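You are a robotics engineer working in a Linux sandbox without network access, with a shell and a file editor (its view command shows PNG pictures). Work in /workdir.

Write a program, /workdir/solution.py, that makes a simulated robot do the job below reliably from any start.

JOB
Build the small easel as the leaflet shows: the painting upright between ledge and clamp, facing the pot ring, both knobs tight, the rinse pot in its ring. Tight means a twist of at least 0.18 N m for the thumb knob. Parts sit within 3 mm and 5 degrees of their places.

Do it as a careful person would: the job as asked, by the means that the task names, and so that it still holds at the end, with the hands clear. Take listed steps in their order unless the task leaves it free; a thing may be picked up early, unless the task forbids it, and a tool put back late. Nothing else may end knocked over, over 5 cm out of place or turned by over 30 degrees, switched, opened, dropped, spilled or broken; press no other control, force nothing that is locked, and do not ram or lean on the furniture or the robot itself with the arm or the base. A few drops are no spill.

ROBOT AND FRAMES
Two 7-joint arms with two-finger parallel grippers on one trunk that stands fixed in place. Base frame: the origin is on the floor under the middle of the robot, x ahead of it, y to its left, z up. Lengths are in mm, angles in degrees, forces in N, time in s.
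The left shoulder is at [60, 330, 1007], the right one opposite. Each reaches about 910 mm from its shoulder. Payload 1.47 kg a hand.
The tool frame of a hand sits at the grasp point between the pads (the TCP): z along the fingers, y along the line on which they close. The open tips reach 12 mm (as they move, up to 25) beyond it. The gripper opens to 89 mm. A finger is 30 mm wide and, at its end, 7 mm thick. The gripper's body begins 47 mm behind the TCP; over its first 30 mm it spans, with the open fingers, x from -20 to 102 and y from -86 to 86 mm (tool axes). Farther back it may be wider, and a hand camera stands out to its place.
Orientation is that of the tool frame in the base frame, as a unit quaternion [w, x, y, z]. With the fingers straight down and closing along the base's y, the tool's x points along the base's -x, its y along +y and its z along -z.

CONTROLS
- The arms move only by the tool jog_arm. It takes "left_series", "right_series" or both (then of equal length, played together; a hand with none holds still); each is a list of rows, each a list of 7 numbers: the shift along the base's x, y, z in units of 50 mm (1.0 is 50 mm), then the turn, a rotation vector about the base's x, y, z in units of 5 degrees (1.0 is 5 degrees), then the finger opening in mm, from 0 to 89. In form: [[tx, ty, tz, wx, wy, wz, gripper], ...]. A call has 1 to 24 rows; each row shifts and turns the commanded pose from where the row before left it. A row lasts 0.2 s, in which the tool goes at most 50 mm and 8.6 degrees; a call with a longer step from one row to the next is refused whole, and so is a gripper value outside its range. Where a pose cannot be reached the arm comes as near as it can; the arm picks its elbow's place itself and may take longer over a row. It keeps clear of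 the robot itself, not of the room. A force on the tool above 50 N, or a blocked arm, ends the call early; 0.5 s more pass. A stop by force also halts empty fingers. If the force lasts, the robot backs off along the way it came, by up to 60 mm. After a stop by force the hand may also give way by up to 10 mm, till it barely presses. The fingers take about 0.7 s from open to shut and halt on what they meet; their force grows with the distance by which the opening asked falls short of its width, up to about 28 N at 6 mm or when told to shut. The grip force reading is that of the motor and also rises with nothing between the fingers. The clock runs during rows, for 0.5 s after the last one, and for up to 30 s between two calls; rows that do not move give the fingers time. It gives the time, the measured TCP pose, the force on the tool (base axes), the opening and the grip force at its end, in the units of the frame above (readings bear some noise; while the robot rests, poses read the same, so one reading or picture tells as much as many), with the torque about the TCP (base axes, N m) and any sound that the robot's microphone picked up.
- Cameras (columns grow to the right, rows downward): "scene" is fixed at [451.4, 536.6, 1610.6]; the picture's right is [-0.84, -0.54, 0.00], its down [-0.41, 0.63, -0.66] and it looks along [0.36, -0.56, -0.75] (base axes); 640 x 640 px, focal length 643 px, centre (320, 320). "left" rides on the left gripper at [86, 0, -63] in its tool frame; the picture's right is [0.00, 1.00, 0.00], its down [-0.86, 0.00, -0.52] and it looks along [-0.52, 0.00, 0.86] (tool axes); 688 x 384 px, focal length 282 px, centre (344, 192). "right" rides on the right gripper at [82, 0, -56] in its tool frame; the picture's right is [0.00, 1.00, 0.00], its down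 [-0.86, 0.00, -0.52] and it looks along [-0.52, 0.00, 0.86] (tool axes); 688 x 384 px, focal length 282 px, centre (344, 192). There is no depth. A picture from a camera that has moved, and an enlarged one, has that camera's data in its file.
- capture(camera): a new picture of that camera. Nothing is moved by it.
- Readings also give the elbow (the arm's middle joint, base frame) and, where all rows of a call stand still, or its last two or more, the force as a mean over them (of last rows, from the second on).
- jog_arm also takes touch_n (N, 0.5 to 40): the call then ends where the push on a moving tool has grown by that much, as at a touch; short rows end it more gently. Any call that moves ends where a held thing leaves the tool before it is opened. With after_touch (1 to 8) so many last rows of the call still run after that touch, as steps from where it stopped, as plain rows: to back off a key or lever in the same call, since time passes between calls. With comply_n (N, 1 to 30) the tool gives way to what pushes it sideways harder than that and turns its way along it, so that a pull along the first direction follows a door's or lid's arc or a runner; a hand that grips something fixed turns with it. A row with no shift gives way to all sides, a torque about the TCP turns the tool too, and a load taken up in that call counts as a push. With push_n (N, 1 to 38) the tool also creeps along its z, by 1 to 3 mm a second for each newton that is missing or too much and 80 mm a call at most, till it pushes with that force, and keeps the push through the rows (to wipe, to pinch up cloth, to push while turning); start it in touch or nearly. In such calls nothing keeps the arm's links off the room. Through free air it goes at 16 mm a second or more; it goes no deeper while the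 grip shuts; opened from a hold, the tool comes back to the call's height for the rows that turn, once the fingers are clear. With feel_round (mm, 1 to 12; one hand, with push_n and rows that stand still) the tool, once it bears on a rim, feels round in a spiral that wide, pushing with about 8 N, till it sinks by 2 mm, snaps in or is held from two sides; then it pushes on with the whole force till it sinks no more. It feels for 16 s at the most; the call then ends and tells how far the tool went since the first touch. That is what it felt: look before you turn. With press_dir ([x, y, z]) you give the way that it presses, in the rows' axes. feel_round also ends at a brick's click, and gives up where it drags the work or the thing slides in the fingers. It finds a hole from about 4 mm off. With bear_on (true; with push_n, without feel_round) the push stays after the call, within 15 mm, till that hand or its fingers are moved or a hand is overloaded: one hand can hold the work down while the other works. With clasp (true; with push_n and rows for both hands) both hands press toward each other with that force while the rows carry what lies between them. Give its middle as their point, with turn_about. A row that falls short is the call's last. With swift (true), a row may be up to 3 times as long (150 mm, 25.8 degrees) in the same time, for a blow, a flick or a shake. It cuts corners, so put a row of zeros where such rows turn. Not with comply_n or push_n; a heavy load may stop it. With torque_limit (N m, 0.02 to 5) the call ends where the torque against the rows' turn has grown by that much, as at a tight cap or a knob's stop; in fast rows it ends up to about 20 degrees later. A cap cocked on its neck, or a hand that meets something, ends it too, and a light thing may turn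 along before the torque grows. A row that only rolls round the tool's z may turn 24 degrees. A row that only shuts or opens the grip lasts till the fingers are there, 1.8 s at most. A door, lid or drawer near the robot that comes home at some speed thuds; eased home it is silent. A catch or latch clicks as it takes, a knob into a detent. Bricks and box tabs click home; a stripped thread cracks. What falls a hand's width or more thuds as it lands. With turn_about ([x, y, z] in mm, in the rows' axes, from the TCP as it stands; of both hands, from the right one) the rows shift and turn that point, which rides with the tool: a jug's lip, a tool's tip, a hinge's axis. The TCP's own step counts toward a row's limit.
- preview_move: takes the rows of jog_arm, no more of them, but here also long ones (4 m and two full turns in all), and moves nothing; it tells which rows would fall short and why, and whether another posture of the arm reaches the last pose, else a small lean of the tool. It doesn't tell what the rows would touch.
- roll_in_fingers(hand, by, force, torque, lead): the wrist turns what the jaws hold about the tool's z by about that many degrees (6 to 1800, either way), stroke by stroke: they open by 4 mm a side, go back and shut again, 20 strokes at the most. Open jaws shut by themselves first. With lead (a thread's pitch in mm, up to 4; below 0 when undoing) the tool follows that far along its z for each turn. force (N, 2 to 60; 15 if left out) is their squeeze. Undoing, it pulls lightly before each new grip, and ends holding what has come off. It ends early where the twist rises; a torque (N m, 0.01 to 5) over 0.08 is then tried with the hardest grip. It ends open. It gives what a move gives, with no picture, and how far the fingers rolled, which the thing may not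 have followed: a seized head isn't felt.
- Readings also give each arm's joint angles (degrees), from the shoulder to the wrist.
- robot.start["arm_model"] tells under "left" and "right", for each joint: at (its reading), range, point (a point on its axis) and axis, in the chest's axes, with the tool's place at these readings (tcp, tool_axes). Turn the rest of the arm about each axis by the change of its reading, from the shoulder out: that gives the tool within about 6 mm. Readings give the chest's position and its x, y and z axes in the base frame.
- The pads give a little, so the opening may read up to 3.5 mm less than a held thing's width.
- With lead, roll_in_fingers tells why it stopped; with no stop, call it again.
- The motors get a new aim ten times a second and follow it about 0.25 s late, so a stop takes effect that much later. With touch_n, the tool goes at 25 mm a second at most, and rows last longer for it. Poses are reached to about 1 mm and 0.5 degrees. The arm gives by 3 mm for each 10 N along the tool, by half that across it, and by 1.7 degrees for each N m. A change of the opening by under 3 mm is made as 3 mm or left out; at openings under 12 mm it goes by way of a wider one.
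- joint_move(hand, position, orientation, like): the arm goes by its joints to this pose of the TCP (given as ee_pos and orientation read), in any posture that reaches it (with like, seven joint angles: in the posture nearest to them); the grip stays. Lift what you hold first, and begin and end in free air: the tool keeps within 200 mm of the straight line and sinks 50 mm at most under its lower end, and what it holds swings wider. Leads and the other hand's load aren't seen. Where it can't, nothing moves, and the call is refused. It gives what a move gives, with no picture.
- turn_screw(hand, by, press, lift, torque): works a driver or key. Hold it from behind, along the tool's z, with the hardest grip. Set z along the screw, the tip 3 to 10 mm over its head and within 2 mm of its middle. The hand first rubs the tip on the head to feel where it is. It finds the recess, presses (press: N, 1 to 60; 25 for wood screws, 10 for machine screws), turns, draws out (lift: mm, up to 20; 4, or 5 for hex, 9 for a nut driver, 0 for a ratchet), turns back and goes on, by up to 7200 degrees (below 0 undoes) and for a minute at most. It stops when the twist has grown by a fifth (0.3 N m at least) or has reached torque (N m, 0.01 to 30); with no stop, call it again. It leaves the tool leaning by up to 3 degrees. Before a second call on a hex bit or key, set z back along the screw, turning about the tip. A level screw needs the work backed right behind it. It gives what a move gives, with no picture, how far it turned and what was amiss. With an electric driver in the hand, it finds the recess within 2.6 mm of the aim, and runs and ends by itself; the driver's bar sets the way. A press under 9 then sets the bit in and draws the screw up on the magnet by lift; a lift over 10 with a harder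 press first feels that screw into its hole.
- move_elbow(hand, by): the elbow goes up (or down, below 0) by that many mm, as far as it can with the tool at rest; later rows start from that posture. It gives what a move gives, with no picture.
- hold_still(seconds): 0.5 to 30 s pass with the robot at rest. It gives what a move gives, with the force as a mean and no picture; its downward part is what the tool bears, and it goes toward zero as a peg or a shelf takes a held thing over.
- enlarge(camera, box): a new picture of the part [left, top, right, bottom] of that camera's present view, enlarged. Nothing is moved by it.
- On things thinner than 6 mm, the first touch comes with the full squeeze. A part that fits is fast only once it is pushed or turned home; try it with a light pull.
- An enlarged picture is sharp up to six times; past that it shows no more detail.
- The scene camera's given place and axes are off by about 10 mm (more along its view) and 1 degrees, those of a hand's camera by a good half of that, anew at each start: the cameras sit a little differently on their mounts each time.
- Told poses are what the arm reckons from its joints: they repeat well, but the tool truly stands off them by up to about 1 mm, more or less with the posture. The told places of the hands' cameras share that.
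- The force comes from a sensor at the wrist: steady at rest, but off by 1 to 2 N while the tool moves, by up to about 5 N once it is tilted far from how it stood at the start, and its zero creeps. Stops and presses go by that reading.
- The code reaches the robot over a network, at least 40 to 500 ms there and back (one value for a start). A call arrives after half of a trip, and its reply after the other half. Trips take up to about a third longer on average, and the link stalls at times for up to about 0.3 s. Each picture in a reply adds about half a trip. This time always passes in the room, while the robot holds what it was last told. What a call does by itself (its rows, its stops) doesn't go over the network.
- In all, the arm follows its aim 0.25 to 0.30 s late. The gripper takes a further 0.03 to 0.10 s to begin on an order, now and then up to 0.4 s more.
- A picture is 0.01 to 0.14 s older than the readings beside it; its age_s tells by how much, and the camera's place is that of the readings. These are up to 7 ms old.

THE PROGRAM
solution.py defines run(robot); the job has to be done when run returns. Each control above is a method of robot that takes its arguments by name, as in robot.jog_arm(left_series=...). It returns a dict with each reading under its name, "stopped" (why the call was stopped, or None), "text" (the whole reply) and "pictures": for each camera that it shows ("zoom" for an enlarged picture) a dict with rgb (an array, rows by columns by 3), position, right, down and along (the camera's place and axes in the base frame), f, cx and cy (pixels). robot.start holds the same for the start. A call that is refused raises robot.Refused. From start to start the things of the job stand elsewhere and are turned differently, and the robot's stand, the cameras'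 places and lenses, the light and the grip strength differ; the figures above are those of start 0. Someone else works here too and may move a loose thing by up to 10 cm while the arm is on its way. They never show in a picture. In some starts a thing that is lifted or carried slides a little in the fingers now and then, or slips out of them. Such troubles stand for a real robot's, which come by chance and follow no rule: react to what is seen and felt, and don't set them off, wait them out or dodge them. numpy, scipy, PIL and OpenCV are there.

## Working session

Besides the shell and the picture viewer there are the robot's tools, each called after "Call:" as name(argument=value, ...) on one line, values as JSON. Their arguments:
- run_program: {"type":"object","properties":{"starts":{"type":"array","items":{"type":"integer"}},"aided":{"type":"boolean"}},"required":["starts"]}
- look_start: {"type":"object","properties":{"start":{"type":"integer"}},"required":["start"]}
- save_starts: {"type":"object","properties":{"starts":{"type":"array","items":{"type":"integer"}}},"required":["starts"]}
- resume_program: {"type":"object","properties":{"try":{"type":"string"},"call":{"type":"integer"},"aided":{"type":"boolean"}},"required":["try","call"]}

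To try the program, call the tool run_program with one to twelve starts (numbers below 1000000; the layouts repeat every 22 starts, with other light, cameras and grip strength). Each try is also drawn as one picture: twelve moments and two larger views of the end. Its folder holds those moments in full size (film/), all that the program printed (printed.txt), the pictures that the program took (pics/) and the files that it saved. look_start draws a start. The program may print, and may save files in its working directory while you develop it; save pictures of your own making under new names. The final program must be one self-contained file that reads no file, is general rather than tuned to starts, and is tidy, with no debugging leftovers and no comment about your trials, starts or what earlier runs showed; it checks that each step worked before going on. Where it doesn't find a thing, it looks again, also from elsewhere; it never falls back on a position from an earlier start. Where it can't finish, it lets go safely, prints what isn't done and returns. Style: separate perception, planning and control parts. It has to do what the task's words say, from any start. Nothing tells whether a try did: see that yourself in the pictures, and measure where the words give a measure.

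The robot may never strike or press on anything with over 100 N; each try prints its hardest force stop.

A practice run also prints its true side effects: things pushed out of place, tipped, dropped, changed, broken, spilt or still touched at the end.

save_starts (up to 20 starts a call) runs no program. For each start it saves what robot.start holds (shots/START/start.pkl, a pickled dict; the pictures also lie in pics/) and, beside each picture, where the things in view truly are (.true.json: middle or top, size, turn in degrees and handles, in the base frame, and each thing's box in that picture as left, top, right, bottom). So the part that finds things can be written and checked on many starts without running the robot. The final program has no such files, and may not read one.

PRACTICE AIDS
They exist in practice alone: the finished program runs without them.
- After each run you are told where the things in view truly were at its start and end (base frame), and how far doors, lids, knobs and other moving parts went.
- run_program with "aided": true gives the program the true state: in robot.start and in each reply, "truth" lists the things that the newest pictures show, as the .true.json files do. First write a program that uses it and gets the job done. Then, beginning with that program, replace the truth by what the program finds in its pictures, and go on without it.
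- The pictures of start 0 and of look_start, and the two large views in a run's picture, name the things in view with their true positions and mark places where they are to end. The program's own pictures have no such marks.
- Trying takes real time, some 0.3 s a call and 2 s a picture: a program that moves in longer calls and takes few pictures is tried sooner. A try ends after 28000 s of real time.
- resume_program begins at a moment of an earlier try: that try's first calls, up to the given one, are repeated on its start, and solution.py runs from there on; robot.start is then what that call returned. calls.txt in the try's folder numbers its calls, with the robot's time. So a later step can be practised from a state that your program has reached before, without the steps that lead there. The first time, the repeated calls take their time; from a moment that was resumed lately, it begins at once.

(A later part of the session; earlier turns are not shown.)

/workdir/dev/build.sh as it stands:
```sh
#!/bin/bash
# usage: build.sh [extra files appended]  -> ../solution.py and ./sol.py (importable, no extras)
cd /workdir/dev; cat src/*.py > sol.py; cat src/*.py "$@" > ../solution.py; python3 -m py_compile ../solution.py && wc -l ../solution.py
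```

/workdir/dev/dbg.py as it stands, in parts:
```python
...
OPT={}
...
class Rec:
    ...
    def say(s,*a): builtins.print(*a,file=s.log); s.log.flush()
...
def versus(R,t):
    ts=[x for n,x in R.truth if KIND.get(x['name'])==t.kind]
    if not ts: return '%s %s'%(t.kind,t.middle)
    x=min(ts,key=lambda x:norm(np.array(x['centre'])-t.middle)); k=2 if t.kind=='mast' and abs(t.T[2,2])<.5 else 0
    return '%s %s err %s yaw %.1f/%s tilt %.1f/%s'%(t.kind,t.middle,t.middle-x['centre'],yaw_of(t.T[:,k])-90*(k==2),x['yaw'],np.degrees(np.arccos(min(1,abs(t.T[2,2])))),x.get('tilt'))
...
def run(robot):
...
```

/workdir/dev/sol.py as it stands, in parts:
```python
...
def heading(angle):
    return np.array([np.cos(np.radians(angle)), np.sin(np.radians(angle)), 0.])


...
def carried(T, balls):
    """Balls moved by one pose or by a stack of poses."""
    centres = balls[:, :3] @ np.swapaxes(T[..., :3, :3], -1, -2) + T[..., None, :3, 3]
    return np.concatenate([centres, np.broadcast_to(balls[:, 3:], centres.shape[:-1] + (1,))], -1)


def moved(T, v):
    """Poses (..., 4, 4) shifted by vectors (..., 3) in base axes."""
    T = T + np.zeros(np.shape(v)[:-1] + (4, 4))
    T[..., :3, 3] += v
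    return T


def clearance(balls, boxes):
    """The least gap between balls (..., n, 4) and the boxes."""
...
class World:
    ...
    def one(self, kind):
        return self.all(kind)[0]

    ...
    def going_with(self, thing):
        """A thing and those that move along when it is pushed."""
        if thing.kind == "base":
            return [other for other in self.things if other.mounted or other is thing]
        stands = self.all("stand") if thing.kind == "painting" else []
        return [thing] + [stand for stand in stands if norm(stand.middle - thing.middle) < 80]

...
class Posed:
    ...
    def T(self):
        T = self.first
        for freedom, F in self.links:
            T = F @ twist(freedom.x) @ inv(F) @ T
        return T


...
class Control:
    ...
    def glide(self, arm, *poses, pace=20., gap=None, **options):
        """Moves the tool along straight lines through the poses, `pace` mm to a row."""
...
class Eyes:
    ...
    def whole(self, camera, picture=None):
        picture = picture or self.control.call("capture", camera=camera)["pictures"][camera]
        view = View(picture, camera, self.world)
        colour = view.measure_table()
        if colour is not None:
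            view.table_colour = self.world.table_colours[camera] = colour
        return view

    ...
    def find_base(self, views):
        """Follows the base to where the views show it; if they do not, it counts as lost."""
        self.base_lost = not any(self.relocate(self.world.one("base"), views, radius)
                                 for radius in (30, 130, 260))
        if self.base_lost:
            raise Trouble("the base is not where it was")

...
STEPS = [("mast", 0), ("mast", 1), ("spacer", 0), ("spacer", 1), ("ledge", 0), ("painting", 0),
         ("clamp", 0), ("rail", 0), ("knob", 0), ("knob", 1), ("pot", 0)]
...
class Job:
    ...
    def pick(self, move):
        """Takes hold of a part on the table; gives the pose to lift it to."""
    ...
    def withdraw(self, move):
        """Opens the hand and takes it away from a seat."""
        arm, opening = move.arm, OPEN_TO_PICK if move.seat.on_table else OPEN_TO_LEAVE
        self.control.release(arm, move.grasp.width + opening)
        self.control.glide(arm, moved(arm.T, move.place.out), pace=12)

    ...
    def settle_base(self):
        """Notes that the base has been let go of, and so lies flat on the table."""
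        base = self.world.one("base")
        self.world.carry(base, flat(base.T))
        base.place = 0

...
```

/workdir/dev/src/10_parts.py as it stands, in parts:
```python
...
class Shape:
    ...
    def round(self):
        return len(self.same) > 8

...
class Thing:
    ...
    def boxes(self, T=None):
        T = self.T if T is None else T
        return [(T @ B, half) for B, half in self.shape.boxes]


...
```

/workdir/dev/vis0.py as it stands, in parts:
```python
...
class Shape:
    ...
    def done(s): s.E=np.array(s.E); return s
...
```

```bash
cd /workdir/dev; export OMP_NUM_THREADS=1 OPENBLAS_NUM_THREADS=1; ./build.sh dbg.py; (timeout 500 python3 f2.py 0 1 2 3 4 5 6 7 8 9 > /tmp/fa.txt 2>&1 &) ; timeout 500 python3 f2.py 10 11 12 13 14 15 16 17 18 19 > /tmp/fb.txt 2>&1; sleep 20; cat /tmp/fa.txt /tmp/fb.txt | cut -c1-260
```

```text
2818 ../solution.py
The easel is built.
0 [605. -74.] 25 bas>:l13 mas:l3 mas:r2 spa:l2 spa:l3 led:l5 pai^30:r8 cla:r1 rai:r2 kno:l1 J7=-52 kno:l1 J7=-60 [relay pot 4s] pot>:l1[590.  80.] pot:r5 n:l1.2 n:l1.1 n:r0.9 n:r0.9 calls 222 sim 386 real 26
The easel is built.
1 [ 605. -116.] 30 bas>:r1 mas:l2 mas:r2 spa:l2 spa:r2 led:l5 pai^14:r4 cla:r1 rai:r2 kno:l2 J7=-60 [relay knob 1s] kno>:l2[590.  80.] kno:l2 J7=-70 [relay pot 7s] pot>:l1[590. 100.] pot:r2 n:l1.5 n:r1.0 n:r0.9 n:r0.9 calls 239 sim 411 real 35
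The easel is built.
2 [ 605. -104.] 30 bas>:l6 mas:l3 mas:r2 spa:l2 spa:r2 led:l5 pai^18:r5 cla:r1 rai:r2 kno:l2 J7=-60 kno:l1 J7=-70 [relay pot 5s] pot>:l1[590.  80.] pot:r3 n:l1.3 n:r1.1 n:r0.9 n:r0.9 calls 227 sim 397 real 32
The easel is built.
3 [ 605. -104.] 25 bas>:r2 mas:l2 mas:r2 spa:l2 spa:r2 led:l5 pai^14:r4 cla:r1 rai:r2 kno:l2 J7=-52 kno:l1 J7=-62 [relay pot 5s] pot>:l1[590.  80.] pot:r3 n:l1.2 n:l1.1 n:r0.9 n:r0.9 calls 223 sim 388 real 34
The easel is built.
4 [ 605. -104.] 20 bas>:r1 mas:r2 mas:r4 spa:l2 spa:r2 led:l5 pai^26:r7 cla:r1 rai:r2 kno:l3 J7=-47 kno:l3 J7=-55 [relay pot 5s] pot>:l1[590.  80.] pot:r2 n:l1.5 n:l1.1 n:r0.9 n:r0.9 calls 223 sim 389 real 31
The easel is built.
5 [605. -92.] 30 bas>:r2 mas:l2 mas:r2 spa:l2 spa:r2 led:l5 pai^10:r4 cla:r1 rai:r2 kno:l1 J7=-57 kno:l1 J7=-67 [relay pot 5s] pot>:l1[590.  80.] pot:r4 n:l1.2 n:l1.1 n:r0.9 n:r0.9 calls 227 sim 395 real 36
The easel is built.
6 [605. -92.] 25 bas>:r2 mas:r3 [relay mast 1s] mas>:l3[711. 363.] mas:l2 spa:l2 spa:r2 led:l5 pai:r7 cla:r1 rai:r2 kno:l2 J7=-52 kno:l5 J7=-60 [relay pot 5s] pot>:l1[590.  80.] pot:r4 n:l1.5 n:l1.1 n:r0.9 n:r0.9 calls 234 sim 410 real 29
The easel is built.
7 [605. -86.] 20 bas>:r1 mas:r2 mas:l4 spa:l2 spa:l2 led:l5 pai^18:r5 cla:r1 rai:r2 kno:l2 J7=-115 kno:l1 J7=-55 [relay pot 4s] pot>:l1[590.  80.] pot:r5 n:l1.6 n:l1.1 n:r0.9 n:r0.9 calls 225 sim 389 real 33
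The easel is built.
8 [605. -92.] 25 bas>:l6 mas:l3 mas:r2 spa:l2 spa:l2 led:l5 pai:r10 cla:r1 rai:r2 kno:l2 J7=-52 kno:l1 J7=-63 [relay pot 5s] pot>:l1[590. 100.] pot:r3 n:l1.5 n:l1.1 n:r0.9 n:r0.9 calls 225 sim 389 real 26
The easel is built.
10 [605. -86.] 20 bas>:r1 mas:r2 mas:r4 spa:l2 spa:l2 led:l5 pai:r6 cla:r1 rai:r2 kno:l2 J7=-47 kno:l1 J7=-55 [relay pot 5s] pot>:l1[590.  80.] pot:r5 n:l1.6 n:l1.1 n:r0.9 n:r0.9 calls 228 sim 392 real 29
The easel is built.
11 [605. -86.] 25 bas>:l8 mas:r3 [relay mast 1s] mas>:r5[ 703. -292.] mas:r2 spa:l2 spa:r2 led:l6 pai^30:r8 cla:r1 rai:r2 kno:l2 J7=-52 kno:l1 J7=-60 [relay pot 5s] pot>:l1[590.  80.] pot:r5 n:l1.2 n:l1.1 n:r0.9 n:r0.9 calls 239 sim 415 real 30
The easel is built.
12 [605. -86.] 25 bas>:r3 bas>:r1 mas:l3 mas:r2 spa:l2 spa:r2 led:l5 pai:r7 cla:r1 rai:r2 kno:l2 J7=-52 kno:l1 J7=-60 [relay pot 5s] pot>:l1[590. 100.] pot:r3 n:l1.5 n:l1.1 n:r0.9 n:r0.9 calls 231 sim 401 real 30
The easel is built.
13 [595. -98.] 25 bas>:r2 mas:r2 mas:r5 spa:l3 spa:r2 led:l6 pai:r8 cla:r1 rai:r2 kno:l2 J7=-55 [relay knob 1s] kno>:l2[590.  80.] kno:l2 J7=-62 [relay pot 6s] pot>:l1[590. 100.] pot:r5 n:l1.2 n:l1.1 n:r0.9 n:r0.9 calls 237 sim 407 real 31
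The easel is built.
14 [605. -98.] 25 bas>:r3 bas>:r2 mas:r2 mas:r6 spa:l2 spa:r2 led:l5 pai^22:r6 cla:r1 rai:r2 kno:l2 J7=-52 kno:l1 J7=-63 [relay pot 5s] pot>:l1[590. 100.] pot:r2 n:l1.2 n:l1.1 n:r0.9 n:r0.9 calls 229 sim 401 real 32
The easel is built.
15 [605. -92.] 20 bas>:r1 mas:r2 mas:l4 spa:l2 spa:r2 led:l5 pai:r6 cla:r1 rai:r2 kno:l2 J7=-47 kno:l1 J7=-55 [relay pot 5s] pot>:l1[590.  80.] pot:r3 n:l1.5 n:r1.1 n:r1.0 n:r0.9 calls 222 sim 388 real 28
The easel is built.
16 [605. -80.] 25 bas>:r1 mas:l3 mas:r2 spa:l2 spa:l2 led:l5 pai^26:r7 cla:r1 rai:r2 kno:l2 J7=-50 kno:l1 J7=-37 [relay pot 5s] pot>:l1[590.  80.] pot:r4 n:l1.3 n:l1.1 n:r0.9 n:r0.9 calls 220 sim 384 real 28
The easel is built.
17 [ 605. -110.] 25 bas>:l9 mas:l2 mas:r2 spa:l2 spa:l3 led:l5 pai^22:r6 cla:r1 rai:r2 kno:l2 J7=-55 kno:l1 J7=-65 [relay pot 5s] pot>:l1[590.  80.] pot:r2 n:l1.2 n:l1.0 n:r0.9 n:r0.9 calls 226 sim 393 real 31
The easel is built.
18 [605. -80.] 25 bas>:r2 mas:l2 mas:r2 spa:l2 spa:r2 led:l5 pai^26:r7 cla:r1 rai:r2 kno:l2 J7=-52 kno:l1 J7=-60 [relay pot 5s] pot>:l1[590.  80.] pot:r5 n:l1.2 n:l1.1 n:r0.9 n:r0.9 calls 227 sim 397 real 28
The easel is built.
19 [ 605. -104.] 30 bas>:r1 mas:l2 mas:r2 spa:l2 spa:r2 led:l5 pai:r12 cla:r1 rai:r2 kno:l2 J7=-60 kno:l1 J7=-70 [relay pot 5s] pot>:l1[590.  80.] pot:r3 n:l1.5 n:r1.0 n:r0.9 n:r0.9 calls 224 sim 391 real 26
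```

```bash
cd /workdir/dev; cat src/10_parts.py | head -330
```

```text
# ======================================================================================
# Part models
# ======================================================================================
TABLE_Z = 740.
MAST_X = 55.            # the masts stand this far to either side of the easel's middle
MAST_WOOD, MAST_TIP = 239., 261.                # from a mast's foot to its shoulder and stud's tip
HEIGHTS = dict(spacer=34., ledge=60., painting=74., clamp=198., rail=239., knob=253.)   # likewise
BRIDGES = ("ledge", "clamp")                    # these slide down both masts at once
MAST_FRAME = shift(0, 23, 54) @ turn(X, -10)    # top of the socket block; z along the masts
MAST_PLAY = .9          # a mast sags back by this angle in its socket
RING = shift(70, -56, 16)                       # floor of the pot ring
RING_GRIPS = [(axis, 57, [apply(RING, (0, 0, 8))]) for axis in (X, Y)]      # to drag the base by
BLOCK_END_GRIPS = [(MAST_FRAME[:3, 1], 40, [apply(MAST_FRAME, (-72, 0, z)) for z in (-8, -13)])]
STAND_FOOT = 8.         # the painting stands this high above the table
LEAFLET_LEAN = 30.
# Lit faces against the table's colour: mean and spread of log brightness, red/green, blue/green.
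PAINTS = dict(table=((-.03, 0, 0), (.22, .07, .11)), light=((.25, -.03, .04), (.13, .06, .09)),
              dark=((-.75, .27, -.2), (.33, .1, .17)), black=((-1.2, .06, .12), (.5, .11, .12)),
              green=((-.6, -.9, .17), (.3, .28, .12)), white=((.3, -.17, .25), (.33, .08, .12)),
              red=((-1.2, 1.5, -.3), (.7, .6, .5)), linen=((-.4, -.08, .15), (.5, .1, .14)),
              brass=((0, -.05, -.4), (.5, .12, .7)))
UPRIGHT_PAINTS = ("red", "linen")       # the painting's front and back; they are seen in the shade


class Shape:
    """A rigid part in its own frame: boxes that bound it, and samples of its edges and faces.

    An edge sample is a row of: point, tangent, the normals of the two faces that meet there, and
    for the outline of a drum its signed radius. A face sample is: point, normal, paint.
    """

    def __init__(self):
        self.boxes = []         # bound the part
        self.solids = []        # lie within it, and so hide its own edges
        self.edges = np.zeros((0, 13))
        self.skin = np.zeros((0, 7))
        self.grips = []         # closing axis, width, points that the pads may be set on
        self.same = [np.eye(4)]     # turns that leave the part as it is

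    @property
    def round(self):
        return len(self.same) > 8

    def add_edge(self, a, b, n1, n2, spacing=6., radius=0.):
        a, b = np.asarray(a, float), np.asarray(b, float)
        n = int(np.clip(norm(b - a) / spacing, 2, 24))
        points = a + np.outer((np.arange(n) + 1) / (n + 1), b - a)
        rest = np.tile(np.r_[unit(b - a), unit(n1), unit(n2), radius], (n, 1))
        self.edges = np.vstack([self.edges, np.c_[points, rest]])

    def add_skin(self, points, normal, paint):
        rows = [np.r_[point, normal, list(PAINTS).index(paint)] for point in points]
        self.skin = np.vstack([self.skin, rows])

    def add_box(self, lo, hi, paint, T=np.eye(4), spacing=6., skip=lambda middle: False):
        self.boxes.append(box(lo, hi, T))
        self.solids.append(self.boxes[-1])
        ends = np.array([lo, hi], float)
        for k, i, j in ((0, 1, 2), (1, 2, 0), (2, 0, 1)):
            for si, sj in itertools.product((0, 1), repeat=2):
                a = ends.copy()
                a[:, i], a[:, j] = ends[si, i], ends[sj, j]
                if not skip(a.mean(0)):
                    self.add_edge(*apply(T, a), T[:3, i] * (2 * si - 1), T[:3, j] * (2 * sj - 1),
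                                  spacing)
        counts = np.round((ends[1] - ends[0]) / (5 * spacing)).astype(int)
        for k, side in itertools.product(range(3), (0, 1)):
            spans = [np.linspace(a, b, 2 * n + 1)[1::2] for a, b, n in zip(*ends, counts)]
            spans[k] = [ends[side, k]]
            if paint and all(len(span) for span in spans):
                self.add_skin(apply(T, list(itertools.product(*spans))), T[:3, k] * (2 * side - 1),
                              paint)

    def add_rectangle(self, middle, width, depth, up=1, T=np.eye(4), spacing=3.5):
        """The rim of a hole, or a label, in a face that looks up or down."""
        corners = apply(T, np.add(middle, np.array(
            [[-1, -1, 0], [1, -1, 0], [1, 1, 0], [-1, 1, 0]]) * [width / 2, depth / 2, 0]))
        for k in range(4):
            self.add_edge(corners[k - 1], corners[k], T[:3, 2] * up, T[:3, 2] * up, spacing)

    def add_circle(self, middle, radius, up=1, outer=False, n=24):
        for angle in np.arange(n) * 360 / n:
            d = heading(angle)
            row = np.r_[middle + radius * d, np.cross(Z, d), Z * up, d if outer else Z * up, 0]
            self.edges = np.vstack([self.edges, row])

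    def add_drum(self, radius, bottom, top, paint, rims=(-1, 1), spacing=3.):
        self.boxes.append(box((-radius, -radius, bottom), (radius, radius, top)))
        self.solids.append(box(*np.array([[-1, -1, 0], [1, 1, 0]]) * radius * .7
                               + [Z * bottom, Z * top]))
        for side in (-1, 1):
            self.add_edge(Z * bottom, Z * top, 0 * Z, 0 * Z, spacing, side * radius)
            if side in rims:
                self.add_circle(Z * (top if side > 0 else bottom), radius, side, True,
                                int(np.clip(2 * radius, 8, 32)))
        for d in [heading(angle) for angle in range(0, 360, 45)] if paint else []:
            self.add_skin([radius * d + Z * (bottom + top) / 2], d, paint)

    def finish(self, *turns):
        """Completes the shape; the turns are the ways it lies on a table, the usual one first."""
        corners = np.concatenate([apply(T, half * list(itertools.product((-1, 1), repeat=3)))
                                  for T, half in self.boxes])
        self.middle = (corners.min(0) + corners.max(0)) / 2
        self.radius = norm(corners - self.middle, axis=1).max()
        self.rests = []
        for T in (turns or (np.eye(4),)):
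            middle = apply(T, self.middle)
            self.rests.append(shift(-middle[0], -middle[1], -apply(T, corners)[:, 2].min()) @ T)
        self.balls = fill_with_balls(self.boxes)
        return self

    def rest_like(self, T):
        """The number of the way of lying that is nearest to the pose T."""
        return int(np.argmax([max((T @ S)[2, :3] @ rest[2, :3] for S in self.same)
                              for rest in self.rests]))


def flat(T):
    """The pose on the table that is nearest to T."""
    return shift(*T[:2, 3], TABLE_Z) @ turn(Z, yaw_of(T[:, 0]))


def spins(n):
    return [turn(Z, 360 * k / n) for k in range(n)]


def base_shape():
    s = Shape()
    s.add_box((-119.6, -92.1, 0), (119.6, 92.1, 15), None, spacing=10, skip=lambda m: m[2] < 10)
    s.add_box((-85, -20, -33), (85, 20, 0), "light", MAST_FRAME, skip=lambda m: m[2] < -30)
    for side in (-1, 1):
        s.add_rectangle((side * MAST_X, 0, 0), 16.5, 16.5, T=MAST_FRAME)
    s.add_rectangle((-50, -56, 16.3), 90.5, 30.5, spacing=6)
    for radius in (25.6, 29):
        s.add_circle(apply(RING, (0, 0, 12)), radius)
    s.boxes.append(box((-29, -29, 0), (29, 29, 12), RING))
    s.add_skin([(x, y, 16) for x in (-107, -55, 15, 108) for y in (-82, -22, 80)], Z, "dark")
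    s.add_skin([(x, -47, 16) for x in (-80, -60, -40, -20)], Z, "white")
    s.grips = [(MAST_FRAME[:3, 1], 40, [apply(MAST_FRAME, (x, 0, -12)) for x in (0, -25, 25)])]
    return s.finish()


def stud_shape(s):
    s.add_drum(2.9, MAST_WOOD, MAST_TIP, None, rims=(1,), spacing=1.5)
    return s


def mast_shape():
    s = Shape()
    s.add_box((-8, -8, 6), (8, 8, MAST_WOOD - 6), "light", spacing=5,
              skip=lambda m: abs(m[2] - MAST_WOOD / 2) > 9)
    for T in spins(4):
        side, beside = T[:3, 0], T[:3, 1]
        for z, up in ((0, -1), (MAST_WOOD, 1)):
            end, slope = 6 * side + z * Z, side + Z * up / 3
            s.add_edge(end - 6 * beside, end + 6 * beside, Z * up, slope, spacing=2)
            s.add_edge(end + 6 * beside, end + 2 * side + 8 * beside - 6 * up * Z,
                       slope, beside + Z * up / 3)
    s.solids.append(box((-6, -6, 0), (6, 6, MAST_WOOD)))
    s.boxes = [box((-8, -8, 0), (8, 8, MAST_WOOD))]
    stud_shape(s)
    s.grips = [(axis, 16, [Z * z for z in (130, 110, 90, 150)]) for axis in (X, Y)]
    s.same = spins(4)
    return s.finish(turn(Y, 90))


def spacer_shape():
    s = Shape()
    s.add_box((-13.9, -13.9, 0), (13.9, 13.9, 26), "black", spacing=3)
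    s.add_rectangle((0, 0, 26), 17.6, 17.6)
    s.add_rectangle((0, 0, 0), 17.6, 17.6, -1)
    s.grips = [(axis, 28, [Z * 13]) for axis in (X, Y)]
    s.same = spins(4) + [T @ shift(z=26) @ turn(X, 180) for T in spins(4)]
    return s.finish(np.eye(4), turn(X, 90))


def ledge_shape():
    s = Shape()
    s.add_box((-110, -34, 0), (110, 18, 14), "light", skip=lambda m: m[1] < -33 and m[2] > 13)
    s.add_box((-110, -34, 14), (110, -29.5, 21), None, skip=lambda m: m[2] < 15)
    for side, (z, up) in itertools.product((-1, 1), ((0, -1), (14, 1))):
        s.add_rectangle((side * MAST_X, 0, z), 18, 18, up, spacing=2.5)
    s.grips = [(Y, 52, [np.array([x, -8, 7]) for x in (0, -40, 40, -80, 80, -92, 92)])]
    return s.finish(np.eye(4), turn(X, 180), turn(X, 90), turn(X, -90))


def clamp_shape():
    s = Shape()
    s.add_box((-80, -32.7, 0), (80, 17.8, 20), "green", skip=lambda m: m[2] < 1 and abs(m[0]) > 70)
    for side in (-1, 1):
        s.add_rectangle((side * MAST_X, 0, 20), 18, 18, spacing=2.5)
        s.add_rectangle((side * MAST_X, 0, 6), 18, 18, -1, spacing=2.5)
        s.add_edge((side * 80, -28.7, 6), (side * 80, 13.8, 6), X * side, -Z)
    for y, side in ((-28.7, 1), (13.8, -1)):
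        s.add_edge((-80, y, 0), (80, y, 0), Y * side, -Z)
    s.solids = [box((-80, -32.7, 6), (80, 17.8, 20)), box((-80, -32.7, 0), (80, -28.7, 6)),
                box((-80, 13.8, 0), (80, 17.8, 6))]
    s.grips = [(Y, 51, [np.array([x, -7.5, 12]) for x in (0, -20, 20)])]
    return s.finish(np.eye(4), turn(X, 180), turn(X, 90), turn(X, -90))


def rail_shape():
    s = Shape()
    s.add_box((-80, -13, 0), (80, 13, 14), "dark", spacing=5)
    for side, (z, up) in itertools.product((-1, 1), ((0, -1), (14, 1))):
        s.add_circle(np.array([side * MAST_X, 0, z]), 5, up, n=10)
    points = [np.array([x, 0, 7]) for x in (0, -20, 20)]
    s.grips = [(Y, 26, points), (Z, 14, points)]
    s.same = spins(2) + [T @ shift(z=14) @ turn(X, 180) for T in spins(2)]
    return s.finish(np.eye(4), turn(X, 90))


def painting_shape(thickness=17.):
    s, half = Shape(), thickness / 2
    s.add_box((-90, -half, 0), (90, half, 130), None)
    s.add_skin([(x, 0, 130) for x in range(-80, 81, 20)], Z, "white")
    for side in (-1, 1):
        s.add_skin([(side * 90, 0, z) for z in (30, 70, 110)], X * side, "white")
    for side, paint in ((-1, "red"), (1, "linen")):
        s.add_skin([(x, side * half, z) for x in range(-45, 46, 18) for z in (114, 124)], Y * side, paint)
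    s.grips = [(Y, 17, [np.array([x, 0, 118]) for x in (0, -25, 25, -50, 50, -72, 72)])]
    return s.finish(np.eye(4), turn(X, -90), turn(X, 90))


def stand_shape():
    s = Shape()
    s.add_box((-60, -35, 0), (60, 35, 8), "dark")
    for side in (-1, 1):
        s.add_box((-60, min(side * 9.5, side * 21), 8), (60, max(side * 9.5, side * 21), 40), "dark",
                  skip=lambda m: m[2] < 9)
    s.same = spins(2)
    return s.finish()


def knob_shape():
    s = Shape()
    s.add_drum(14.4, 5, 18, "black")
    s.add_drum(9, 0, 5, None, rims=(-1,))
    s.add_circle(0 * Z, 3, -1, n=6)
    round_about = np.array([heading(angle) for angle in range(0, 360, 45)])
    s.add_skin(np.vstack([10 * round_about, 5 * round_about[::2]]) + Z * 18, Z, "black")
    s.add_skin(12 * round_about + Z * 5, -Z, "black")
    s.add_skin(6 * round_about[::2], -Z, "brass")
    s.grips = [(heading(a), 29, [Z * 12]) for a in np.arange(0, 180, 22.5)]
    s.same = spins(16)
    return s.finish(np.eye(4), turn(X, 180), turn(X, 90))


def pot_shape():
    s = Shape()
    s.add_drum(23.5, 2, 50, "white", spacing=5)
    s.boxes = [box((-23.5, -23.5, 0), (23.5, 23.5, 50))]
    s.add_circle(Z * 50, 20.5)
    round_about = np.array([heading(angle) for angle in range(0, 360, 30)])
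    s.add_skin(np.vstack([22 * round_about, 15 * round_about[::2]]) + Z * 50, Z, "white")
    s.add_skin(15 * round_about, -Z, "white")
    s.grips = [(heading(a), 47, [Z * 36]) for a in np.arange(0, 180, 22.5)]
    s.same = spins(16)
    return s.finish(np.eye(4), turn(X, 180), turn(X, 90))


def leaflet_shape():
    s = Shape()
    board = turn(X, -LEAFLET_LEAN)
    s.add_box((-210, 0, 0), (210, 2, 302), None, board, spacing=15, skip=lambda m: m[1] > .5)
    s.add_skin(apply(board, [(x, 0, z) for x in range(-180, 181, 45) for z in (30, 130, 230, 280)]),
               -board[:3, 1], "white")
    s.boxes.append(box((-210, 0, 70), (210, 40, 302), board))
    return s.finish()


SHAPES = dict(base=base_shape(), mast=mast_shape(), spacer=spacer_shape(), ledge=ledge_shape(),
              painting=painting_shape(), stand=stand_shape(), clamp=clamp_shape(),
              rail=rail_shape(), knob=knob_shape(), pot=pot_shape(), leaflet=leaflet_shape())
SQUEEZED_PAINTING = painting_shape(11.)     # the canvas gives in the grip
STUD = stud_shape(Shape())
END_FOR_END = shift(z=MAST_WOOD) @ turn(X, 180)     # turns a mast round
KIT = (["clamp", "ledge", "painting"], ["mast", "mast", "rail", "pot"],
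       ["spacer", "spacer", "knob", "knob"])    # from the easiest to find to the hardest


class Thing:
    """One part and where it is believed to be."""

    def __init__(self, kind, T, shape=None):
        self.kind, self.shape, self.T = kind, shape or SHAPES[kind], T
        self.place = None       # the number of its seat, once it is mounted

    @property
    def mounted(self):
        return self.place is not None

    @property
    def middle(self):
        return apply(self.T, self.shape.middle)

    def boxes(self, T=None):
        T = self.T if T is None else T
        return [(T @ B, half) for B, half in self.shape.boxes]


def as_one(thing, things, eyes):
    """A thing whose shape takes in all of the things, as far as most of the eyes see them."""
    s = Shape()
    for other in things:
        T, part = inv(thing.T) @ other.T, other.shape
        edges, R = part.edges[part.edges[:, 12] == 0], T[:3, :3].T
        directions = (edges[:, 3:12].reshape(-1, 3) @ R).reshape(-1, 9)
        s.edges = np.vstack([s.edges, np.c_[apply(T, edges[:, :3]), directions, edges[:, 12]]])
        skin = np.c_[apply(T, part.skin[:, :3]), part.skin[:, 3:6] @ R, part.skin[:, 6]]
        s.skin = np.vstack([s.skin, skin])
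        s.boxes += other.boxes(T)
        s.solids += [(T @ B, half) for B, half in part.solids]
    s.edges, s.skin = (
        rows[np.mean([hidden(rows[:, :3], eye, s.solids) for eye in apply(inv(thing.T), eyes)], 0) < .5]
        for rows in (s.edges, s.skin))
    return Thing(thing.kind, thing.T, s.finish())
```

```bash
cd /workdir/dev; export OMP_NUM_THREADS=1 OPENBLAS_NUM_THREADS=1; cat /tmp/fa.txt | tail -2 | cut -c1-250; (shift=0 timeout 540 python3 f2.py 0 1 2 3 4 5 6 7 8 9 > /tmp/fa.txt 2>&1 &) ; shift=0 timeout 540 python3 f2.py 10 11 12 13 14 15 16 17 18 19 > /tmp/fb.txt 2>&1; sleep 10; cat /tmp/fa.txt /tmp/fb.txt | cut -c1-260
```

```text
The easel is built.
9 [605. -98.] 30 bas>:l2 mas:l2 mas:r2 spa:l2 spa:r2 led:l5 pai^14:r4 cla:r1 rai:r2 kno:l1 J7=-57 kno:l2 J7=-45 [relay pot 5s] pot>:l2[590. 100.] pot:r2 n:l1.5 n:r1.1 n:r0.9 n:r0.9 calls 228 sim 395 real 34
The easel is built.
0 [605. -68.] 25 bas>:l13 mas:l3 mas:r2 spa:l2 spa:l3 led:l5 pai^30:r8 cla:r1 rai:r2 SHIFT[-5. 42.  0.] bas:l4 kno:l1 J7=-50 kno:l1 J7=-60 [relay pot 5s] pot>:l1[590. 100.] pot:r4 n:l1.2 n:l1.1 n:r0.9 n:r0.9 calls 236 sim 410 real 32
The easel is built.
1 [605. -68.] 30 bas>:r1 mas:l2 mas:r2 spa:l2 spa:r2 SHIFT[ 46. -15.   0.] bas:l2 bas:l2 led:l5 pai^14:r4 cla:r1 rai:r2 kno:l2 J7=-55 [relay knob 1s] kno>:l2[590. 100.] kno:l2 J7=-65 [relay pot 5s] pot>:l1[590. 100.] pot:r4 n:l1.2 n:l1.1 n:r0.9 n:r0.9 calls 25
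NOWAY 2 left None [ 65.3 -18.3  15.9 131.3 -65.2  70.2 107.5] [ 49.8  43.7  20.8 104.9 -84.8  84.  -22.5] [ 305.9  -47.5 1109.9] [ 0.9 -0.  -0.4] [453.2 -66.7 797.3] [68.1 15.2] 3s
The easel is built.
2 [605. -68.] 30 bas>:l6 mas:l3 mas:r2 spa:l2 spa:r2 led:l5 pai^18:r5 cla:r1 rai:r2 SHIFT[-27.  85.   0.] bas:l3 kno:l1 J7=-55 kno:l1 J7=-65 [relay pot 5s] pot>:l1[590. 100.] pot:r3 n:l1.2 n:r1.1 n:r0.9 n:r0.9 calls 236 sim 411 real 39
The easel is built.
3 [605. -68.] 25 bas>:r2 mas:l2 mas:r2 spa:l2 spa:r2 led:l5 pai^14:r4 cla:r1 rai:r2 SHIFT[ 7. 88.  0.] bas:l4 kno:l1 J7=-50 kno:l1 J7=-60 [relay pot 6s] pot>:l1[590. 100.] pot:r4 n:l1.2 n:l1.1 n:r0.9 n:r0.9 calls 237 sim 410 real 37
The easel is built.
4 [606.8 -68. ] 20 bas>:r1 mas:r2 mas:r4 spa:l2 spa:r2 led:l5 pai^26:r7 cla:r1 SHIFT[67. 37.  0.] bas:l3 rai:r2 kno:l2 J7=-45 kno:l3 J7=-52 [relay pot 5s] pot>:l1[590. 100.] pot:r6 n:l1.6 n:l1.1 n:r0.9 n:r0.9 calls 239 sim 420 real 35
The easel is built.
5 [605. -68.] 30 bas>:r2 mas:l2 mas:r2 spa:l2 spa:r2 led:l5 pai^10:r4 SHIFT[ 25. -66.   0.] bas:l4 bas:l3 cla:r1 rai:r2 kno:l1 J7=-55 kno:l1 J7=-65 [relay pot 4s] pot>:l1[590. 100.] pot:r4 n:l1.2 n:l1.1 n:r0.9 n:r0.9 calls 245 sim 426 real 35
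The easel is built.
6 [605. -68.] 25 bas>:r2 mas:r3 [relay mast 1s] mas>:l3[711. 363.] mas:l2 spa:l2 spa:r2 SHIFT[-34.  52.   0.] bas:l3 led:l5 pai:r6 cla:r1 rai:r2 kno:l2 J7=-50 kno:l5 J7=-60 [relay pot 5s] pot>:l1[590. 100.] pot:r4 n:l1.2 n:l1.1 n:r0.9 n:r0.9 calls 243 sim 423 
The easel is built.
7 [605. -68.] 20 bas>:r1 mas:r2 mas:l4 spa:l2 spa:l2 led:l5 pai^18:r5 cla:r1 rai:r2 kno:l2 J7=-115 SHIFT[ 69. -52.   0.] bas:l3 bas:l3 kno:l1 J7=-52 [relay pot 4s] pot>:l1[590. 100.] pot:r4 n:l1.4 n:l1.0 n:r0.9 n:r0.9 calls 241 sim 417 real 32
The easel is built.
8 [605.5 -68.2] 25 bas>:l6 mas:l3 mas:r2 spa:l2 spa:l2 led:l5 pai:r10 cla:r1 SHIFT[59. -5.  0.] bas:l3 rai:r2 kno:l1 J7=-50 kno:l1 J7=-60 [relay pot 4s] pot>:l1[590. 100.] pot:r4 n:l1.2 n:l1.0 n:r0.9 n:r0.9 calls 236 sim 410 real 27
The easel is built.
10 [607.4 -60.9] 20 bas>:r1 mas:r2 mas:r4 spa:l2 spa:l2 led:l5 pai:r6 cla:r1 SHIFT[24. 87.  0.] bas:l4 rai:r2 kno:l2 J7=-45 kno:l1 J7=-52 [relay pot 4s] pot>:l1[590. 100.] pot:r5 n:l1.4 n:l1.1 n:r0.9 n:r0.9 calls 235 sim 405 real 30
The easel is built.
11 [605. -86.] 25 bas>:l8 mas:r3 SHIFT[48.  9.  0.] bas:l2 [relay mast 1s] mas>:r5[ 627. -243.] mas:r2 spa:l2 spa:r2 led:l6 pai^30:r8 cla:r1 rai:r2 kno:l2 J7=-52 kno:l1 J7=-60 [relay pot 5s] pot>:l1[590. 100.] pot:r3 n:l1.5 n:l1.1 n:r0.9 n:r0.9 calls 251 sim 4
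The easel is built.
12 [605. -68.] 25 bas>:r3 bas>:r1 mas:l3 mas:r2 spa:l2 spa:r2 led:l5 pai:r7 SHIFT[ 49. -17.   0.] bas:l3 cla:r1 rai:r2 kno:l1 J7=-50 kno:l2 J7=-60 [relay pot 5s] pot>:l1[590. 100.] pot:r3 n:l1.3 n:l1.1 n:r0.9 n:r0.9 calls 241 sim 423 real 31
The easel is built.
13 [605. -68.] 25 bas>:r2 mas:r2 mas:r5 spa:l3 spa:r2 led:l6 pai:r8 cla:r1 rai:r2 SHIFT[ 54. -70.   0.] bas:l3 bas:l3 kno:l1 J7=-50 [relay knob 2s] kno>:l2[590. 100.] kno:l2 J7=-60 [relay pot 5s] pot>:l1[590. 100.] pot:r4 n:l1.3 n:l1.1 n:r0.9 n:r0.9 calls 257 
The easel is built.
14 [605. -98.] 25 bas>:r3 bas>:r2 mas:r2 SHIFT[ 50. -60.   0.] bas:r2 bas:r2 mas:r6 spa:l2 spa:r2 led:l5 pai^22:r6 cla:r1 rai:r2 kno:l2 J7=-52 kno:l1 J7=-63 [relay pot 6s] pot>:l1[590. 100.] pot:r2 n:l1.2 n:l1.1 n:r0.9 n:r0.9 calls 248 sim 431 real 37
The easel is built.
15 [605. -68.] 20 bas>:r1 mas:r2 mas:l4 spa:l2 spa:r2 led:l5 pai:r6 cla:r1 rai:r2 kno:l2 J7=-47 SHIFT[ 24. -56.   0.] bas:l3 bas:l3 kno:l1 J7=-52 [relay pot 5s] pot>:l1[590. 100.] pot:r4 n:l1.8 n:l1.0 n:r0.9 n:r0.9 calls 244 sim 426 real 32
The easel is built.
16 [605. -68.] 25 bas>:r1 mas:l3 mas:r2 spa:l2 spa:l2 led:l5 SHIFT[-41.  19.   0.] bas>:r4 pai^26:r7 cla:r1 rai:r2 kno:l1 J7=-50 kno:l2 J7=-35 [relay pot 5s] pot>:l1[590. 100.] pot:r5 n:l1.2 n:l1.1 n:r0.9 n:r0.9 calls 229 sim 396 real 26
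The easel is built.
17 [605. -68.] 25 bas>:l9 mas:l2 mas:r2 spa:l2 spa:l3 led:l5 pai^22:r6 cla:r1 SHIFT[39. 62.  0.] bas:l3 rai:r2 kno:l1 J7=-50 kno:l1 J7=-60 [relay pot 4s] pot>:l1[590. 100.] pot:r4 n:l1.5 n:l1.1 n:r0.9 n:r0.9 calls 239 sim 416 real 30
The easel is built.
18 [604.4 -71.6] 25 bas>:r2 mas:l2 mas:r2 spa:l2 spa:r2 led:l5 pai^26:r7 cla:r1 rai:r2 SHIFT[-12. -56.   0.] bas:l4 kno:l1 J7=-52 kno:l1 J7=-60 [relay pot 4s] pot>:l1[590. 100.] pot:r4 n:l1.5 n:l1.1 n:r0.9 n:r0.9 calls 238 sim 420 real 29
The easel is built.
19 [605. -68.] 30 bas>:r1 mas:l2 mas:r2 spa:l2 spa:r2 led:l5 SHIFT[ 50. -25.   0.] bas:l4 bas:l3 pai:r10 cla:r1 rai:r2 kno:l1 J7=-57 kno:l1 J7=-65 [relay pot 3s] pot>:l1[590. 100.] pot:r4 n:l1.2 n:l1.1 n:r0.9 n:r0.9 calls 238 sim 416 real 22
```

```bash
cd /workdir/dev; cat src/60_eyes.py
```

```text
# ======================================================================================
# Looking: takes the pictures and keeps the world's things where they show them
# ======================================================================================
TABLE_AREA = (490, -640), (1000, 480)
# How far the parts that do not keep to their seats may shift and turn, in their own axes.
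PLAY = dict(mast=(0, 0, 0, .3, .3, 1), painting=(2.5, 1.5, 0, 1.5, 0, 1), clamp=(.7, .7, .2, 5, 0, 1))


class Eyes:
    """Knows from where to look, and what to make of the views."""

    def __init__(self, control):
        self.control, self.world, self.planner = control, control.world, control.planner
        self.first_pictures = control.robot.start["pictures"]
        self.used = {hand: [] for hand in HANDS}    # camera poses that were looked from
        self.base_lost = False

    def whole(self, camera, picture=None):
        picture = picture or self.control.call("capture", camera=camera)["pictures"][camera]
        view = View(picture, camera, self.world)
        colour = view.measure_table()
        if colour is not None:
            view.table_colour = self.world.table_colours[camera] = colour
        return view

    def close_up(self, camera, point, size):
        """An enlarged view round a point, about `size` mm high."""
        picture, arm = self.first_pictures[camera], self.world.arms.get(camera)
        C = arm.T @ arm.lens if arm else camera_pose(picture) @ self.world.lens_errors[camera]
        local, full = apply(inv(C), point), np.array(np.shape(picture["rgb"])[1::-1])
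        share = size * picture["f"] / max(local[2], 1) / full[1]
        if share > .9:
            return self.whole(camera)
        half = full / 2 * max(share, 1 / 6)
        middle = np.clip(local[:2] / local[2] * picture["f"] + full / 2, half, full - half)
        corners = np.r_[middle - half, middle + half].round().astype(int).tolist()
        reply = self.control.call("enlarge", camera=camera, box=corners)
        return View(reply["pictures"]["zoom"], camera, self.world)

    def move_to_see(self, hand, points, distances, elevations, without=()):
        """Brings a hand's camera where it sees the points from a new side; tells whether it could."""
        arm, target = self.world.arms[hand], points.mean(0)
        boxes, balls = self.world.solids(without), self.world.arms[OTHER[hand]].balls()
        steepness = np.sin(np.radians(np.median(elevations)))

        def worth(C):
            novelty = min([apart(C, E)[1] + apart(C, E)[0] / 8 for E in self.used[hand][-4:]] + [60])
            return (novelty / 20 - 4 * abs(unit(C[:3, 3] - target)[2] - steepness)
                    - 4 * hidden(points, C[:3, 3], boxes, balls).mean())
        q = self.planner.lookout(arm, target, worth, distances, balls + [0, 0, 0, 20], elevations)
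        if q is None or not self.control.travel(arm, q):
            return False
        self.used[hand].append(arm.T @ arm.lens)
        return True

    def look_down(self, hand, spot, distances):
        """Views of a spot on the table: one, or none."""
        points = grid(np.subtract(spot, 60), np.add(spot, 61), 30, TABLE_Z + 10)
        return [self.whole(hand)] if self.move_to_see(hand, points, distances, (45, 60, 75)) else []

    def look_about(self, point):
        """Views of the table under a point, from both hands and from the scene camera."""
        spot = np.clip(point[:2], np.add(TABLE_AREA[0], 60), (820, 330))
        views = [view for hand in HANDS for view in self.look_down(hand, spot, (330, 420, 520))]
        return views + [self.close_up("scene", np.r_[spot, TABLE_Z], 500)]

    def look_at(self, things, poses):
        """Views of parts on the easel that may have any of the poses."""
        points = np.vstack([apply(T, some(thing.shape.balls[:, :3], 8)) for thing, T in zip(things, poses)])
        middle, span = points.mean(0), max(norm(np.ptp(points, axis=0)) * 1.2, 160)
        views = [self.close_up(hand, middle, span) for hand in HANDS
                 if self.move_to_see(hand, points, (320, 390), (20, 35, 50), things)]
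        return views + [self.close_up("scene", middle, span + 200)]

    def look_round(self, aside):
        """A scene view with the arms in the posture `aside`; views of the table's middle, and its halves."""
        for arm in self.world.arms.values():
            self.control.travel(arm, aside)
        scene, middle, halves = self.whole("scene"), [], []
        spots = dict(left=[(680, 230), (620, 180)], right=[(740, -400), (660, -380)])
        halves += self.look_down("right", spots["right"][0], (380, 440))
        for hand, spot in (("left", spots["left"][0]), ("right", spots["right"][1])):
            for distance in (300, 370, 330):
                middle += self.look_down(hand, (690, -100), (distance,))
            halves += self.look_down(hand, spot, (380, 440))
        halves += self.look_down("left", spots["left"][1], (380, 440))
        return scene, middle, halves

    def survey(self):
        """Finds how the cameras sit and where everything lies."""
        world = self.world
        at_start = {camera: self.whole(camera, picture) for camera, picture in self.first_pictures.items()}
        for arm in world.arms.values():
            self.control.grip(arm, 15)
        for aside in (PARKED, REST, PARKED):
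            scene, middle, halves = self.look_round(aside)
            base = calibrate(world, [at_start["scene"], scene, *middle])
            if base:
                break
        else:
            raise Trouble("the base is not to be seen")
        every = [*at_start.values(), scene, *halves, *middle]
        views = [at_start["scene"], scene, *halves, *middle[::3]]
        for view in every:
            view.settle(world)
        world.things, base.place = [base], 0
        world.table_edge = find_table_edge([view for view in every if view.table_colour is not None])
        for _ in range(2):
            if not world.all("leaflet"):
                world.things += search(views, ["leaflet"], grid((780, -100), (1200, 400), 16), world.things)
            if world.missing():
                self.add_missing(views, grid(*TABLE_AREA))
                recalibrate(world, every)
        self.find_missing()
        world.unseen = []

    def add_missing(self, views, spots, rests=USUAL_WAY):
        """Searches the views for the parts that are not yet found."""
        spots = onto_plates(spots, self.world.things)
        for kinds in self.world.missing():
            for thing in search(views, kinds, spots, self.world.things, rests):
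                self.world.things.append(thing)
                if thing.kind == "painting":
                    self.find_front(thing, views)
                    if not self.world.all("stand"):
                        self.world.things.append(Thing("stand", thing.T @ shift(z=-STAND_FOOT)))

    def find_missing(self, near=None):
        """Looks again, from new sides, for the parts that are not found: first near a given point."""
        if near is not None and self.world.missing():
            spots = grid(np.maximum(near[:2] - 200, TABLE_AREA[0]), np.maximum(near[:2], TABLE_AREA[0]) + 200)
            self.add_missing(self.look_about(near), spots, ANY_WAY)
        for x in (620, 780):
            if self.world.missing():
                views = []
                for hand, y in (("left", 260), ("right", -420), ("left", 20), ("right", -200)):
                    views += self.look_down(hand, (x, y), (380, 460))
                views.append(self.whole("scene"))
                self.add_missing(views, grid(*TABLE_AREA), ANY_WAY)

    def relocate(self, thing, views, radius):
        """Sets a standing thing to its best match within the radius; tells whether there is one."""
        along = self.world.going_with(thing)
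        known = [] if thing.kind == "base" else self.world.standing(without=along)
        built = thing.kind == "base" and len(along) > 1
        whole = as_one(thing, along, [view.T[:3, 3] for view in views]) if built else thing
        middle, k = whole.middle, whole.shape.rest_like(thing.T)
        spots = onto_plates(grid(middle - radius, middle + radius + 1, 6 if radius < 60 else 9), known)
        options = [judge(views, on_table(whole, 4, 4), self.world.solids(without=along))]
        options += finds(views, thing.kind, spots, known, slice(k, k + 1), 3, whole.shape,
                         trust=.7 if built else .3)
        best = max(options, key=lambda find: find.weight + .03 * (find is options[0]))
        if best.quality < FOUND:
            return False
        T = min((best.thing.T @ S for S in thing.shape.same), key=lambda T: apart(T, thing.T)[1])
        if thing.shape.round:
            T = frame(T[:3, 3], thing.T[:3, 1], T[:3, 2])
        change = T @ inv(thing.T)
        for other in along:
            other.T = change @ other.T
        if thing.kind == "painting":
            self.find_front(thing, views)
        return True

    def find_base(self, views):
        """Follows the base to where the views show it; if they do not, it counts as lost."""
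        self.base_lost = not any(self.relocate(self.world.one("base"), views, radius)
                                 for radius in (30, 130, 260))
        if self.base_lost:
            raise Trouble("the base is not where it was")

    def refresh(self, views, without=()):
        """Checks that the things in view still stand where they did, and follows those that do not."""
        for thing in self.world.standing(without):
            if thing.kind == "base" or not (thing.mounted or thing.kind in ("stand", "leaflet")):
                find = judge(views, on_table(thing, 3, 3), self.world.solids(without=[thing]))
                if find.share > .35 and find.quality < .3:
                    self.relocate(thing, views, 130)

    def before_pick(self, arm, thing):
        """Finds exactly where the part under a hand lies."""
        views = [self.whole(arm.name), self.whole("scene")]
        self.refresh(views, without=[thing])
        if thing.kind == "base":
            self.find_base(views)
        elif not (self.relocate(thing, views, 30) or self.relocate(thing, views, 130)):
            self.world.things.remove(thing)
            raise Trouble(f"the {thing.kind} is not where it was")
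        if thing.kind == "mast":
            self.find_stud(thing, views[:1])

    def find_front(self, painting, views):
        """Turns the belief about the painting round if the views show its picture on the other side."""
        if faces_wrong_way(views, painting, self.world.solids(without=[painting])):
            painting.T = painting.T @ turn(Z, 180)

    def find_stud(self, mast, views):
        """Turns the belief about a mast round if the views show the stud at its other end."""
        views = views + [self.close_up("scene", apply(mast.T, Z * z), 120) for z in (0, MAST_WOOD)]
        shares = []
        for T in (mast.T, mast.T @ END_FOR_END):
            model = Model(Thing("mast", T), (Freedom(.7, .7, 1, 0, 0, 0), T))
            model.shape = STUD
            fit(views, [model], self.world.solids(), (1.5, 1))
            shares.append((model.support * model.seen + .4 * 15) / (model.seen + 15))
        if shares[1] > shares[0] + .12:
            mast.T = mast.T @ END_FOR_END

    def between_fingers(self, arm, thing):
        """Whether a part is still there now that the hand has come down on it."""
        model = on_table(thing, 2, 2)
        fit([self.whole(arm.name)], [model], self.world.solids(without=[thing]), (2, 1.2))
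        return model.support > .3 or model.seen < 15

    def views_of(self, point, size, arm):
        """Views of a point by the easel: from the working arm, the other arm and the scene camera."""
        base = self.world.one("base")
        span = norm(point - base.middle) + 260
        return [self.whole(arm.name), self.close_up(OTHER[arm.name], point, size),
                self.close_up("scene", (point + base.middle) / 2, span)]

    def easel_models(self):
        """Models of the mounted parts; they slide together, lean together, and each has its play."""
        base = self.world.one("base")
        slide = Freedom(3, 3, .8, .1, .1, 1), pose(base.middle)
        lean = Freedom(0, 0, 0, .3, .3, .5), base.T @ MAST_FRAME
        models = [Model(base, slide)]
        for thing in self.world.things:
            if thing.mounted and thing is not base:
                pivot = Z * 17 if thing.kind == "mast" else thing.shape.middle
                play = Freedom(*PLAY.get(thing.kind, (.9, .9, .5, 1, 1, 1.5))), thing.T @ pose(pivot)
                on_masts = thing.kind not in ("pot", "spacer", "ledge")
                models.append(Model(thing, play, *[lean] * on_masts, slide))
        return models

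    def fit_easel(self, views, extra=()):
        """Fits the easel, and further models, to the views; gives the models with the base first."""
        screens = self.world.solids(without=[thing for thing in self.world.things if thing.mounted]
                                    + [model.thing for model in extra])
        for _ in range(2):
            for view in views[1:]:
                view.links = [(Freedom(.6, .6, .6, .06, .06, .06), view.first)]
            base, *parts = self.easel_models()
            fit(views, [base, *parts, *extra], screens)
            for model in parts:
                if model.thing.kind not in PLAY:
                    del model.links[0]
            if base.support > .45 or base.seen < 40:
                return [base, *parts, *extra]
            self.find_base(views)
        raise Trouble("the easel is not seen well")

    def after_slide(self, thing, shape, views, F, sizes):
        """The pose that best suits a part which may have slid and turned about the frame F."""
        screens = self.world.solids(without=[thing])
        samples = [some(shape.edges[in_sight(view, shape, thing.T, screens)], 160) for view in views]
        poses, scores = climb(lambda poses, slack: edge_match(views, samples, poses, slack),
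                              np.repeat(thing.T[None], 8, 0), F[:3, :3], apply(inv(thing.T), F[:3, 3]),
                              sizes, 5, 40)
        return poses[scores.argmax()]

    def before_placing(self, arm, point):
        """Finds exactly how a hand holds its part, and how the easel stands; tells whether it is seen."""
        thing = arm.held
        shape = SQUEEZED_PAINTING if thing.kind == "painting" else thing.shape
        views = self.views_of(point, 170 if shape.radius < 60 or thing.kind == "mast" else 260, arm)
        small = shape.radius < 30       # such a part shows little of itself between the fingers
        swivel = .3 if small else 3
        fits = []
        slid = self.after_slide(thing, shape, views, arm.T @ shift(z=15), (7, 0, 7, 0, 0 if small else 9, 0))
        for T in (thing.T, slid):
            model = Model(thing, (Freedom(3, .4, 3, min(swivel, .6), swivel, .6), arm.T))
            model.first, model.shape = T, shape
            fits.append(self.fit_easel(views, [model]))
        models = fits[1] if fits[1][-1].support > fits[0][-1].support + .03 else fits[0]
        for model in models[:-1]:
            model.thing.T = model.T
        if models[-1].support < (.25 if small else FOUND) and models[-1].seen > 25:
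            return False
        thing.T = models[-1].T
        if thing.kind == "mast":
            self.find_stud(thing, views[:2])
        if thing.kind == "painting":
            self.find_front(thing, views)
        arm.in_hand = inv(arm.T) @ thing.T
        return True

    def examine(self, views, things):
        """Finds how the easel stands; gives those of the things that are in view and yet not seen."""
        for thing in things:
            if thing.kind == "painting":
                thing.T = self.after_slide(thing, thing.shape, views, thing.T, (4, 0, 0, 0, 0, 0))
        models = self.fit_easel(views)
        for model in models:
            model.thing.T = model.T
        return [model.thing for model in models
                if model.thing in things and model.support < .35 and model.seen > 40]

    def after_placing(self, arm, thing):
        """Finds how a part that a hand has just left sits; tells whether it is seen there."""
        views = self.views_of(thing.middle, max(120, 2.4 * thing.shape.radius), arm)
        return not self.examine(views, [thing])

    def inspect(self, things):
        """Takes a good look at mounted parts; gives those that are not in their places."""
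        return self.examine(self.look_at(things, [thing.T for thing in things]), things)

    def find_on_easel(self, kind, number):
        """Looks for a lost part in its seat, or caught on the way down to it."""
        seat = seat_for(self.world, kind, number)
        thing, screens = Thing(kind, seat.T), self.world.solids()
        poses = moved(seat.T, np.outer(np.arange(0, norm(seat.way[-1]) - 8, 4), seat.up))
        views = self.look_at([thing] * 2, poses[[0, -1]])
        options = []
        for T, tip in itertools.product(poses, (0, -4, 4, -8, 8) if kind in BRIDGES else (0,)):
            play = Freedom(1.5, 1.5, 2, 4, 4, 2), pose(apply(T, thing.shape.middle))
            options.append(judge(views, Model(Thing(kind, T @ turn(Y, tip)), play), screens))
        best = max(options, key=lambda find: find.quality)
        if best.quality > .55:
            thing.place = number
            if norm(best.thing.middle - thing.middle) > 5:
                thing.T = best.thing.T
            self.world.things.append(thing)
```

```bash
cd /workdir/dev; cat > o_tow.py <<'EOF'
# practice only: drags the easel away at some step, so that the job has to fetch it back
def main(j):
    R,c,W=j.control.robot,j.control,j.world
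    rng=np.random.default_rng(int(abs(sum(R.start['right_ee_pos'])*10)))
    k=int(rng.choice([1,2,5,6,7,8,9])); R.say('#> tow at step',k,STEPS[k])
    mt=j.mount; done=[]
    def mount(*step):
        if step==STEPS[k] and not done:
            done.append(1); b=W.one('base'); others=W.boxes(without=W.going_with(b))[1:]
            for _ in range(300):
                v=heading(rng.uniform(-110,110))*rng.uniform(45,65); T=moved(b.T,v)
                if clearance(carried(T,b.shape.balls),others)>8:
                    m=j.planner.towing(b,T)
                    if m:
                        R.say('#> TOW AWAY',v,m.arm.name,m.grasp.width)
                        j.pick(m); c.glide(m.arm,m.place.poses[-3],pace=4); j.withdraw(m); j.settle_base()
                        j.eyes.find_base([j.eyes.whole(m.arm.name),j.eyes.whole('scene')]); R.say('#> away',versus(R,b),'aim',T[:3,3]); break
        return mt(*step)
    j.mount=mount
    tw=j.planner.towing
    def towing(b,T):
        m=tw(b,T); R.say('#> towing',b.T[:3,3],'->',T[:3,3],m and (m.arm.name,m.grasp.width,round(m.cost,1))); return m
    j.planner.towing=towing
    j.run()
OPT['main']=main
EOF
./build.sh dbg.py o_tow.py; ls /workdir/runs | tail -12
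```

```text
2843 ../solution.py
033_start83
033_start84
033_start85
033_start86
034_start87
034_start88
034_start89
034_start90
034_start91
034_start92
034_start93
034_start94
```

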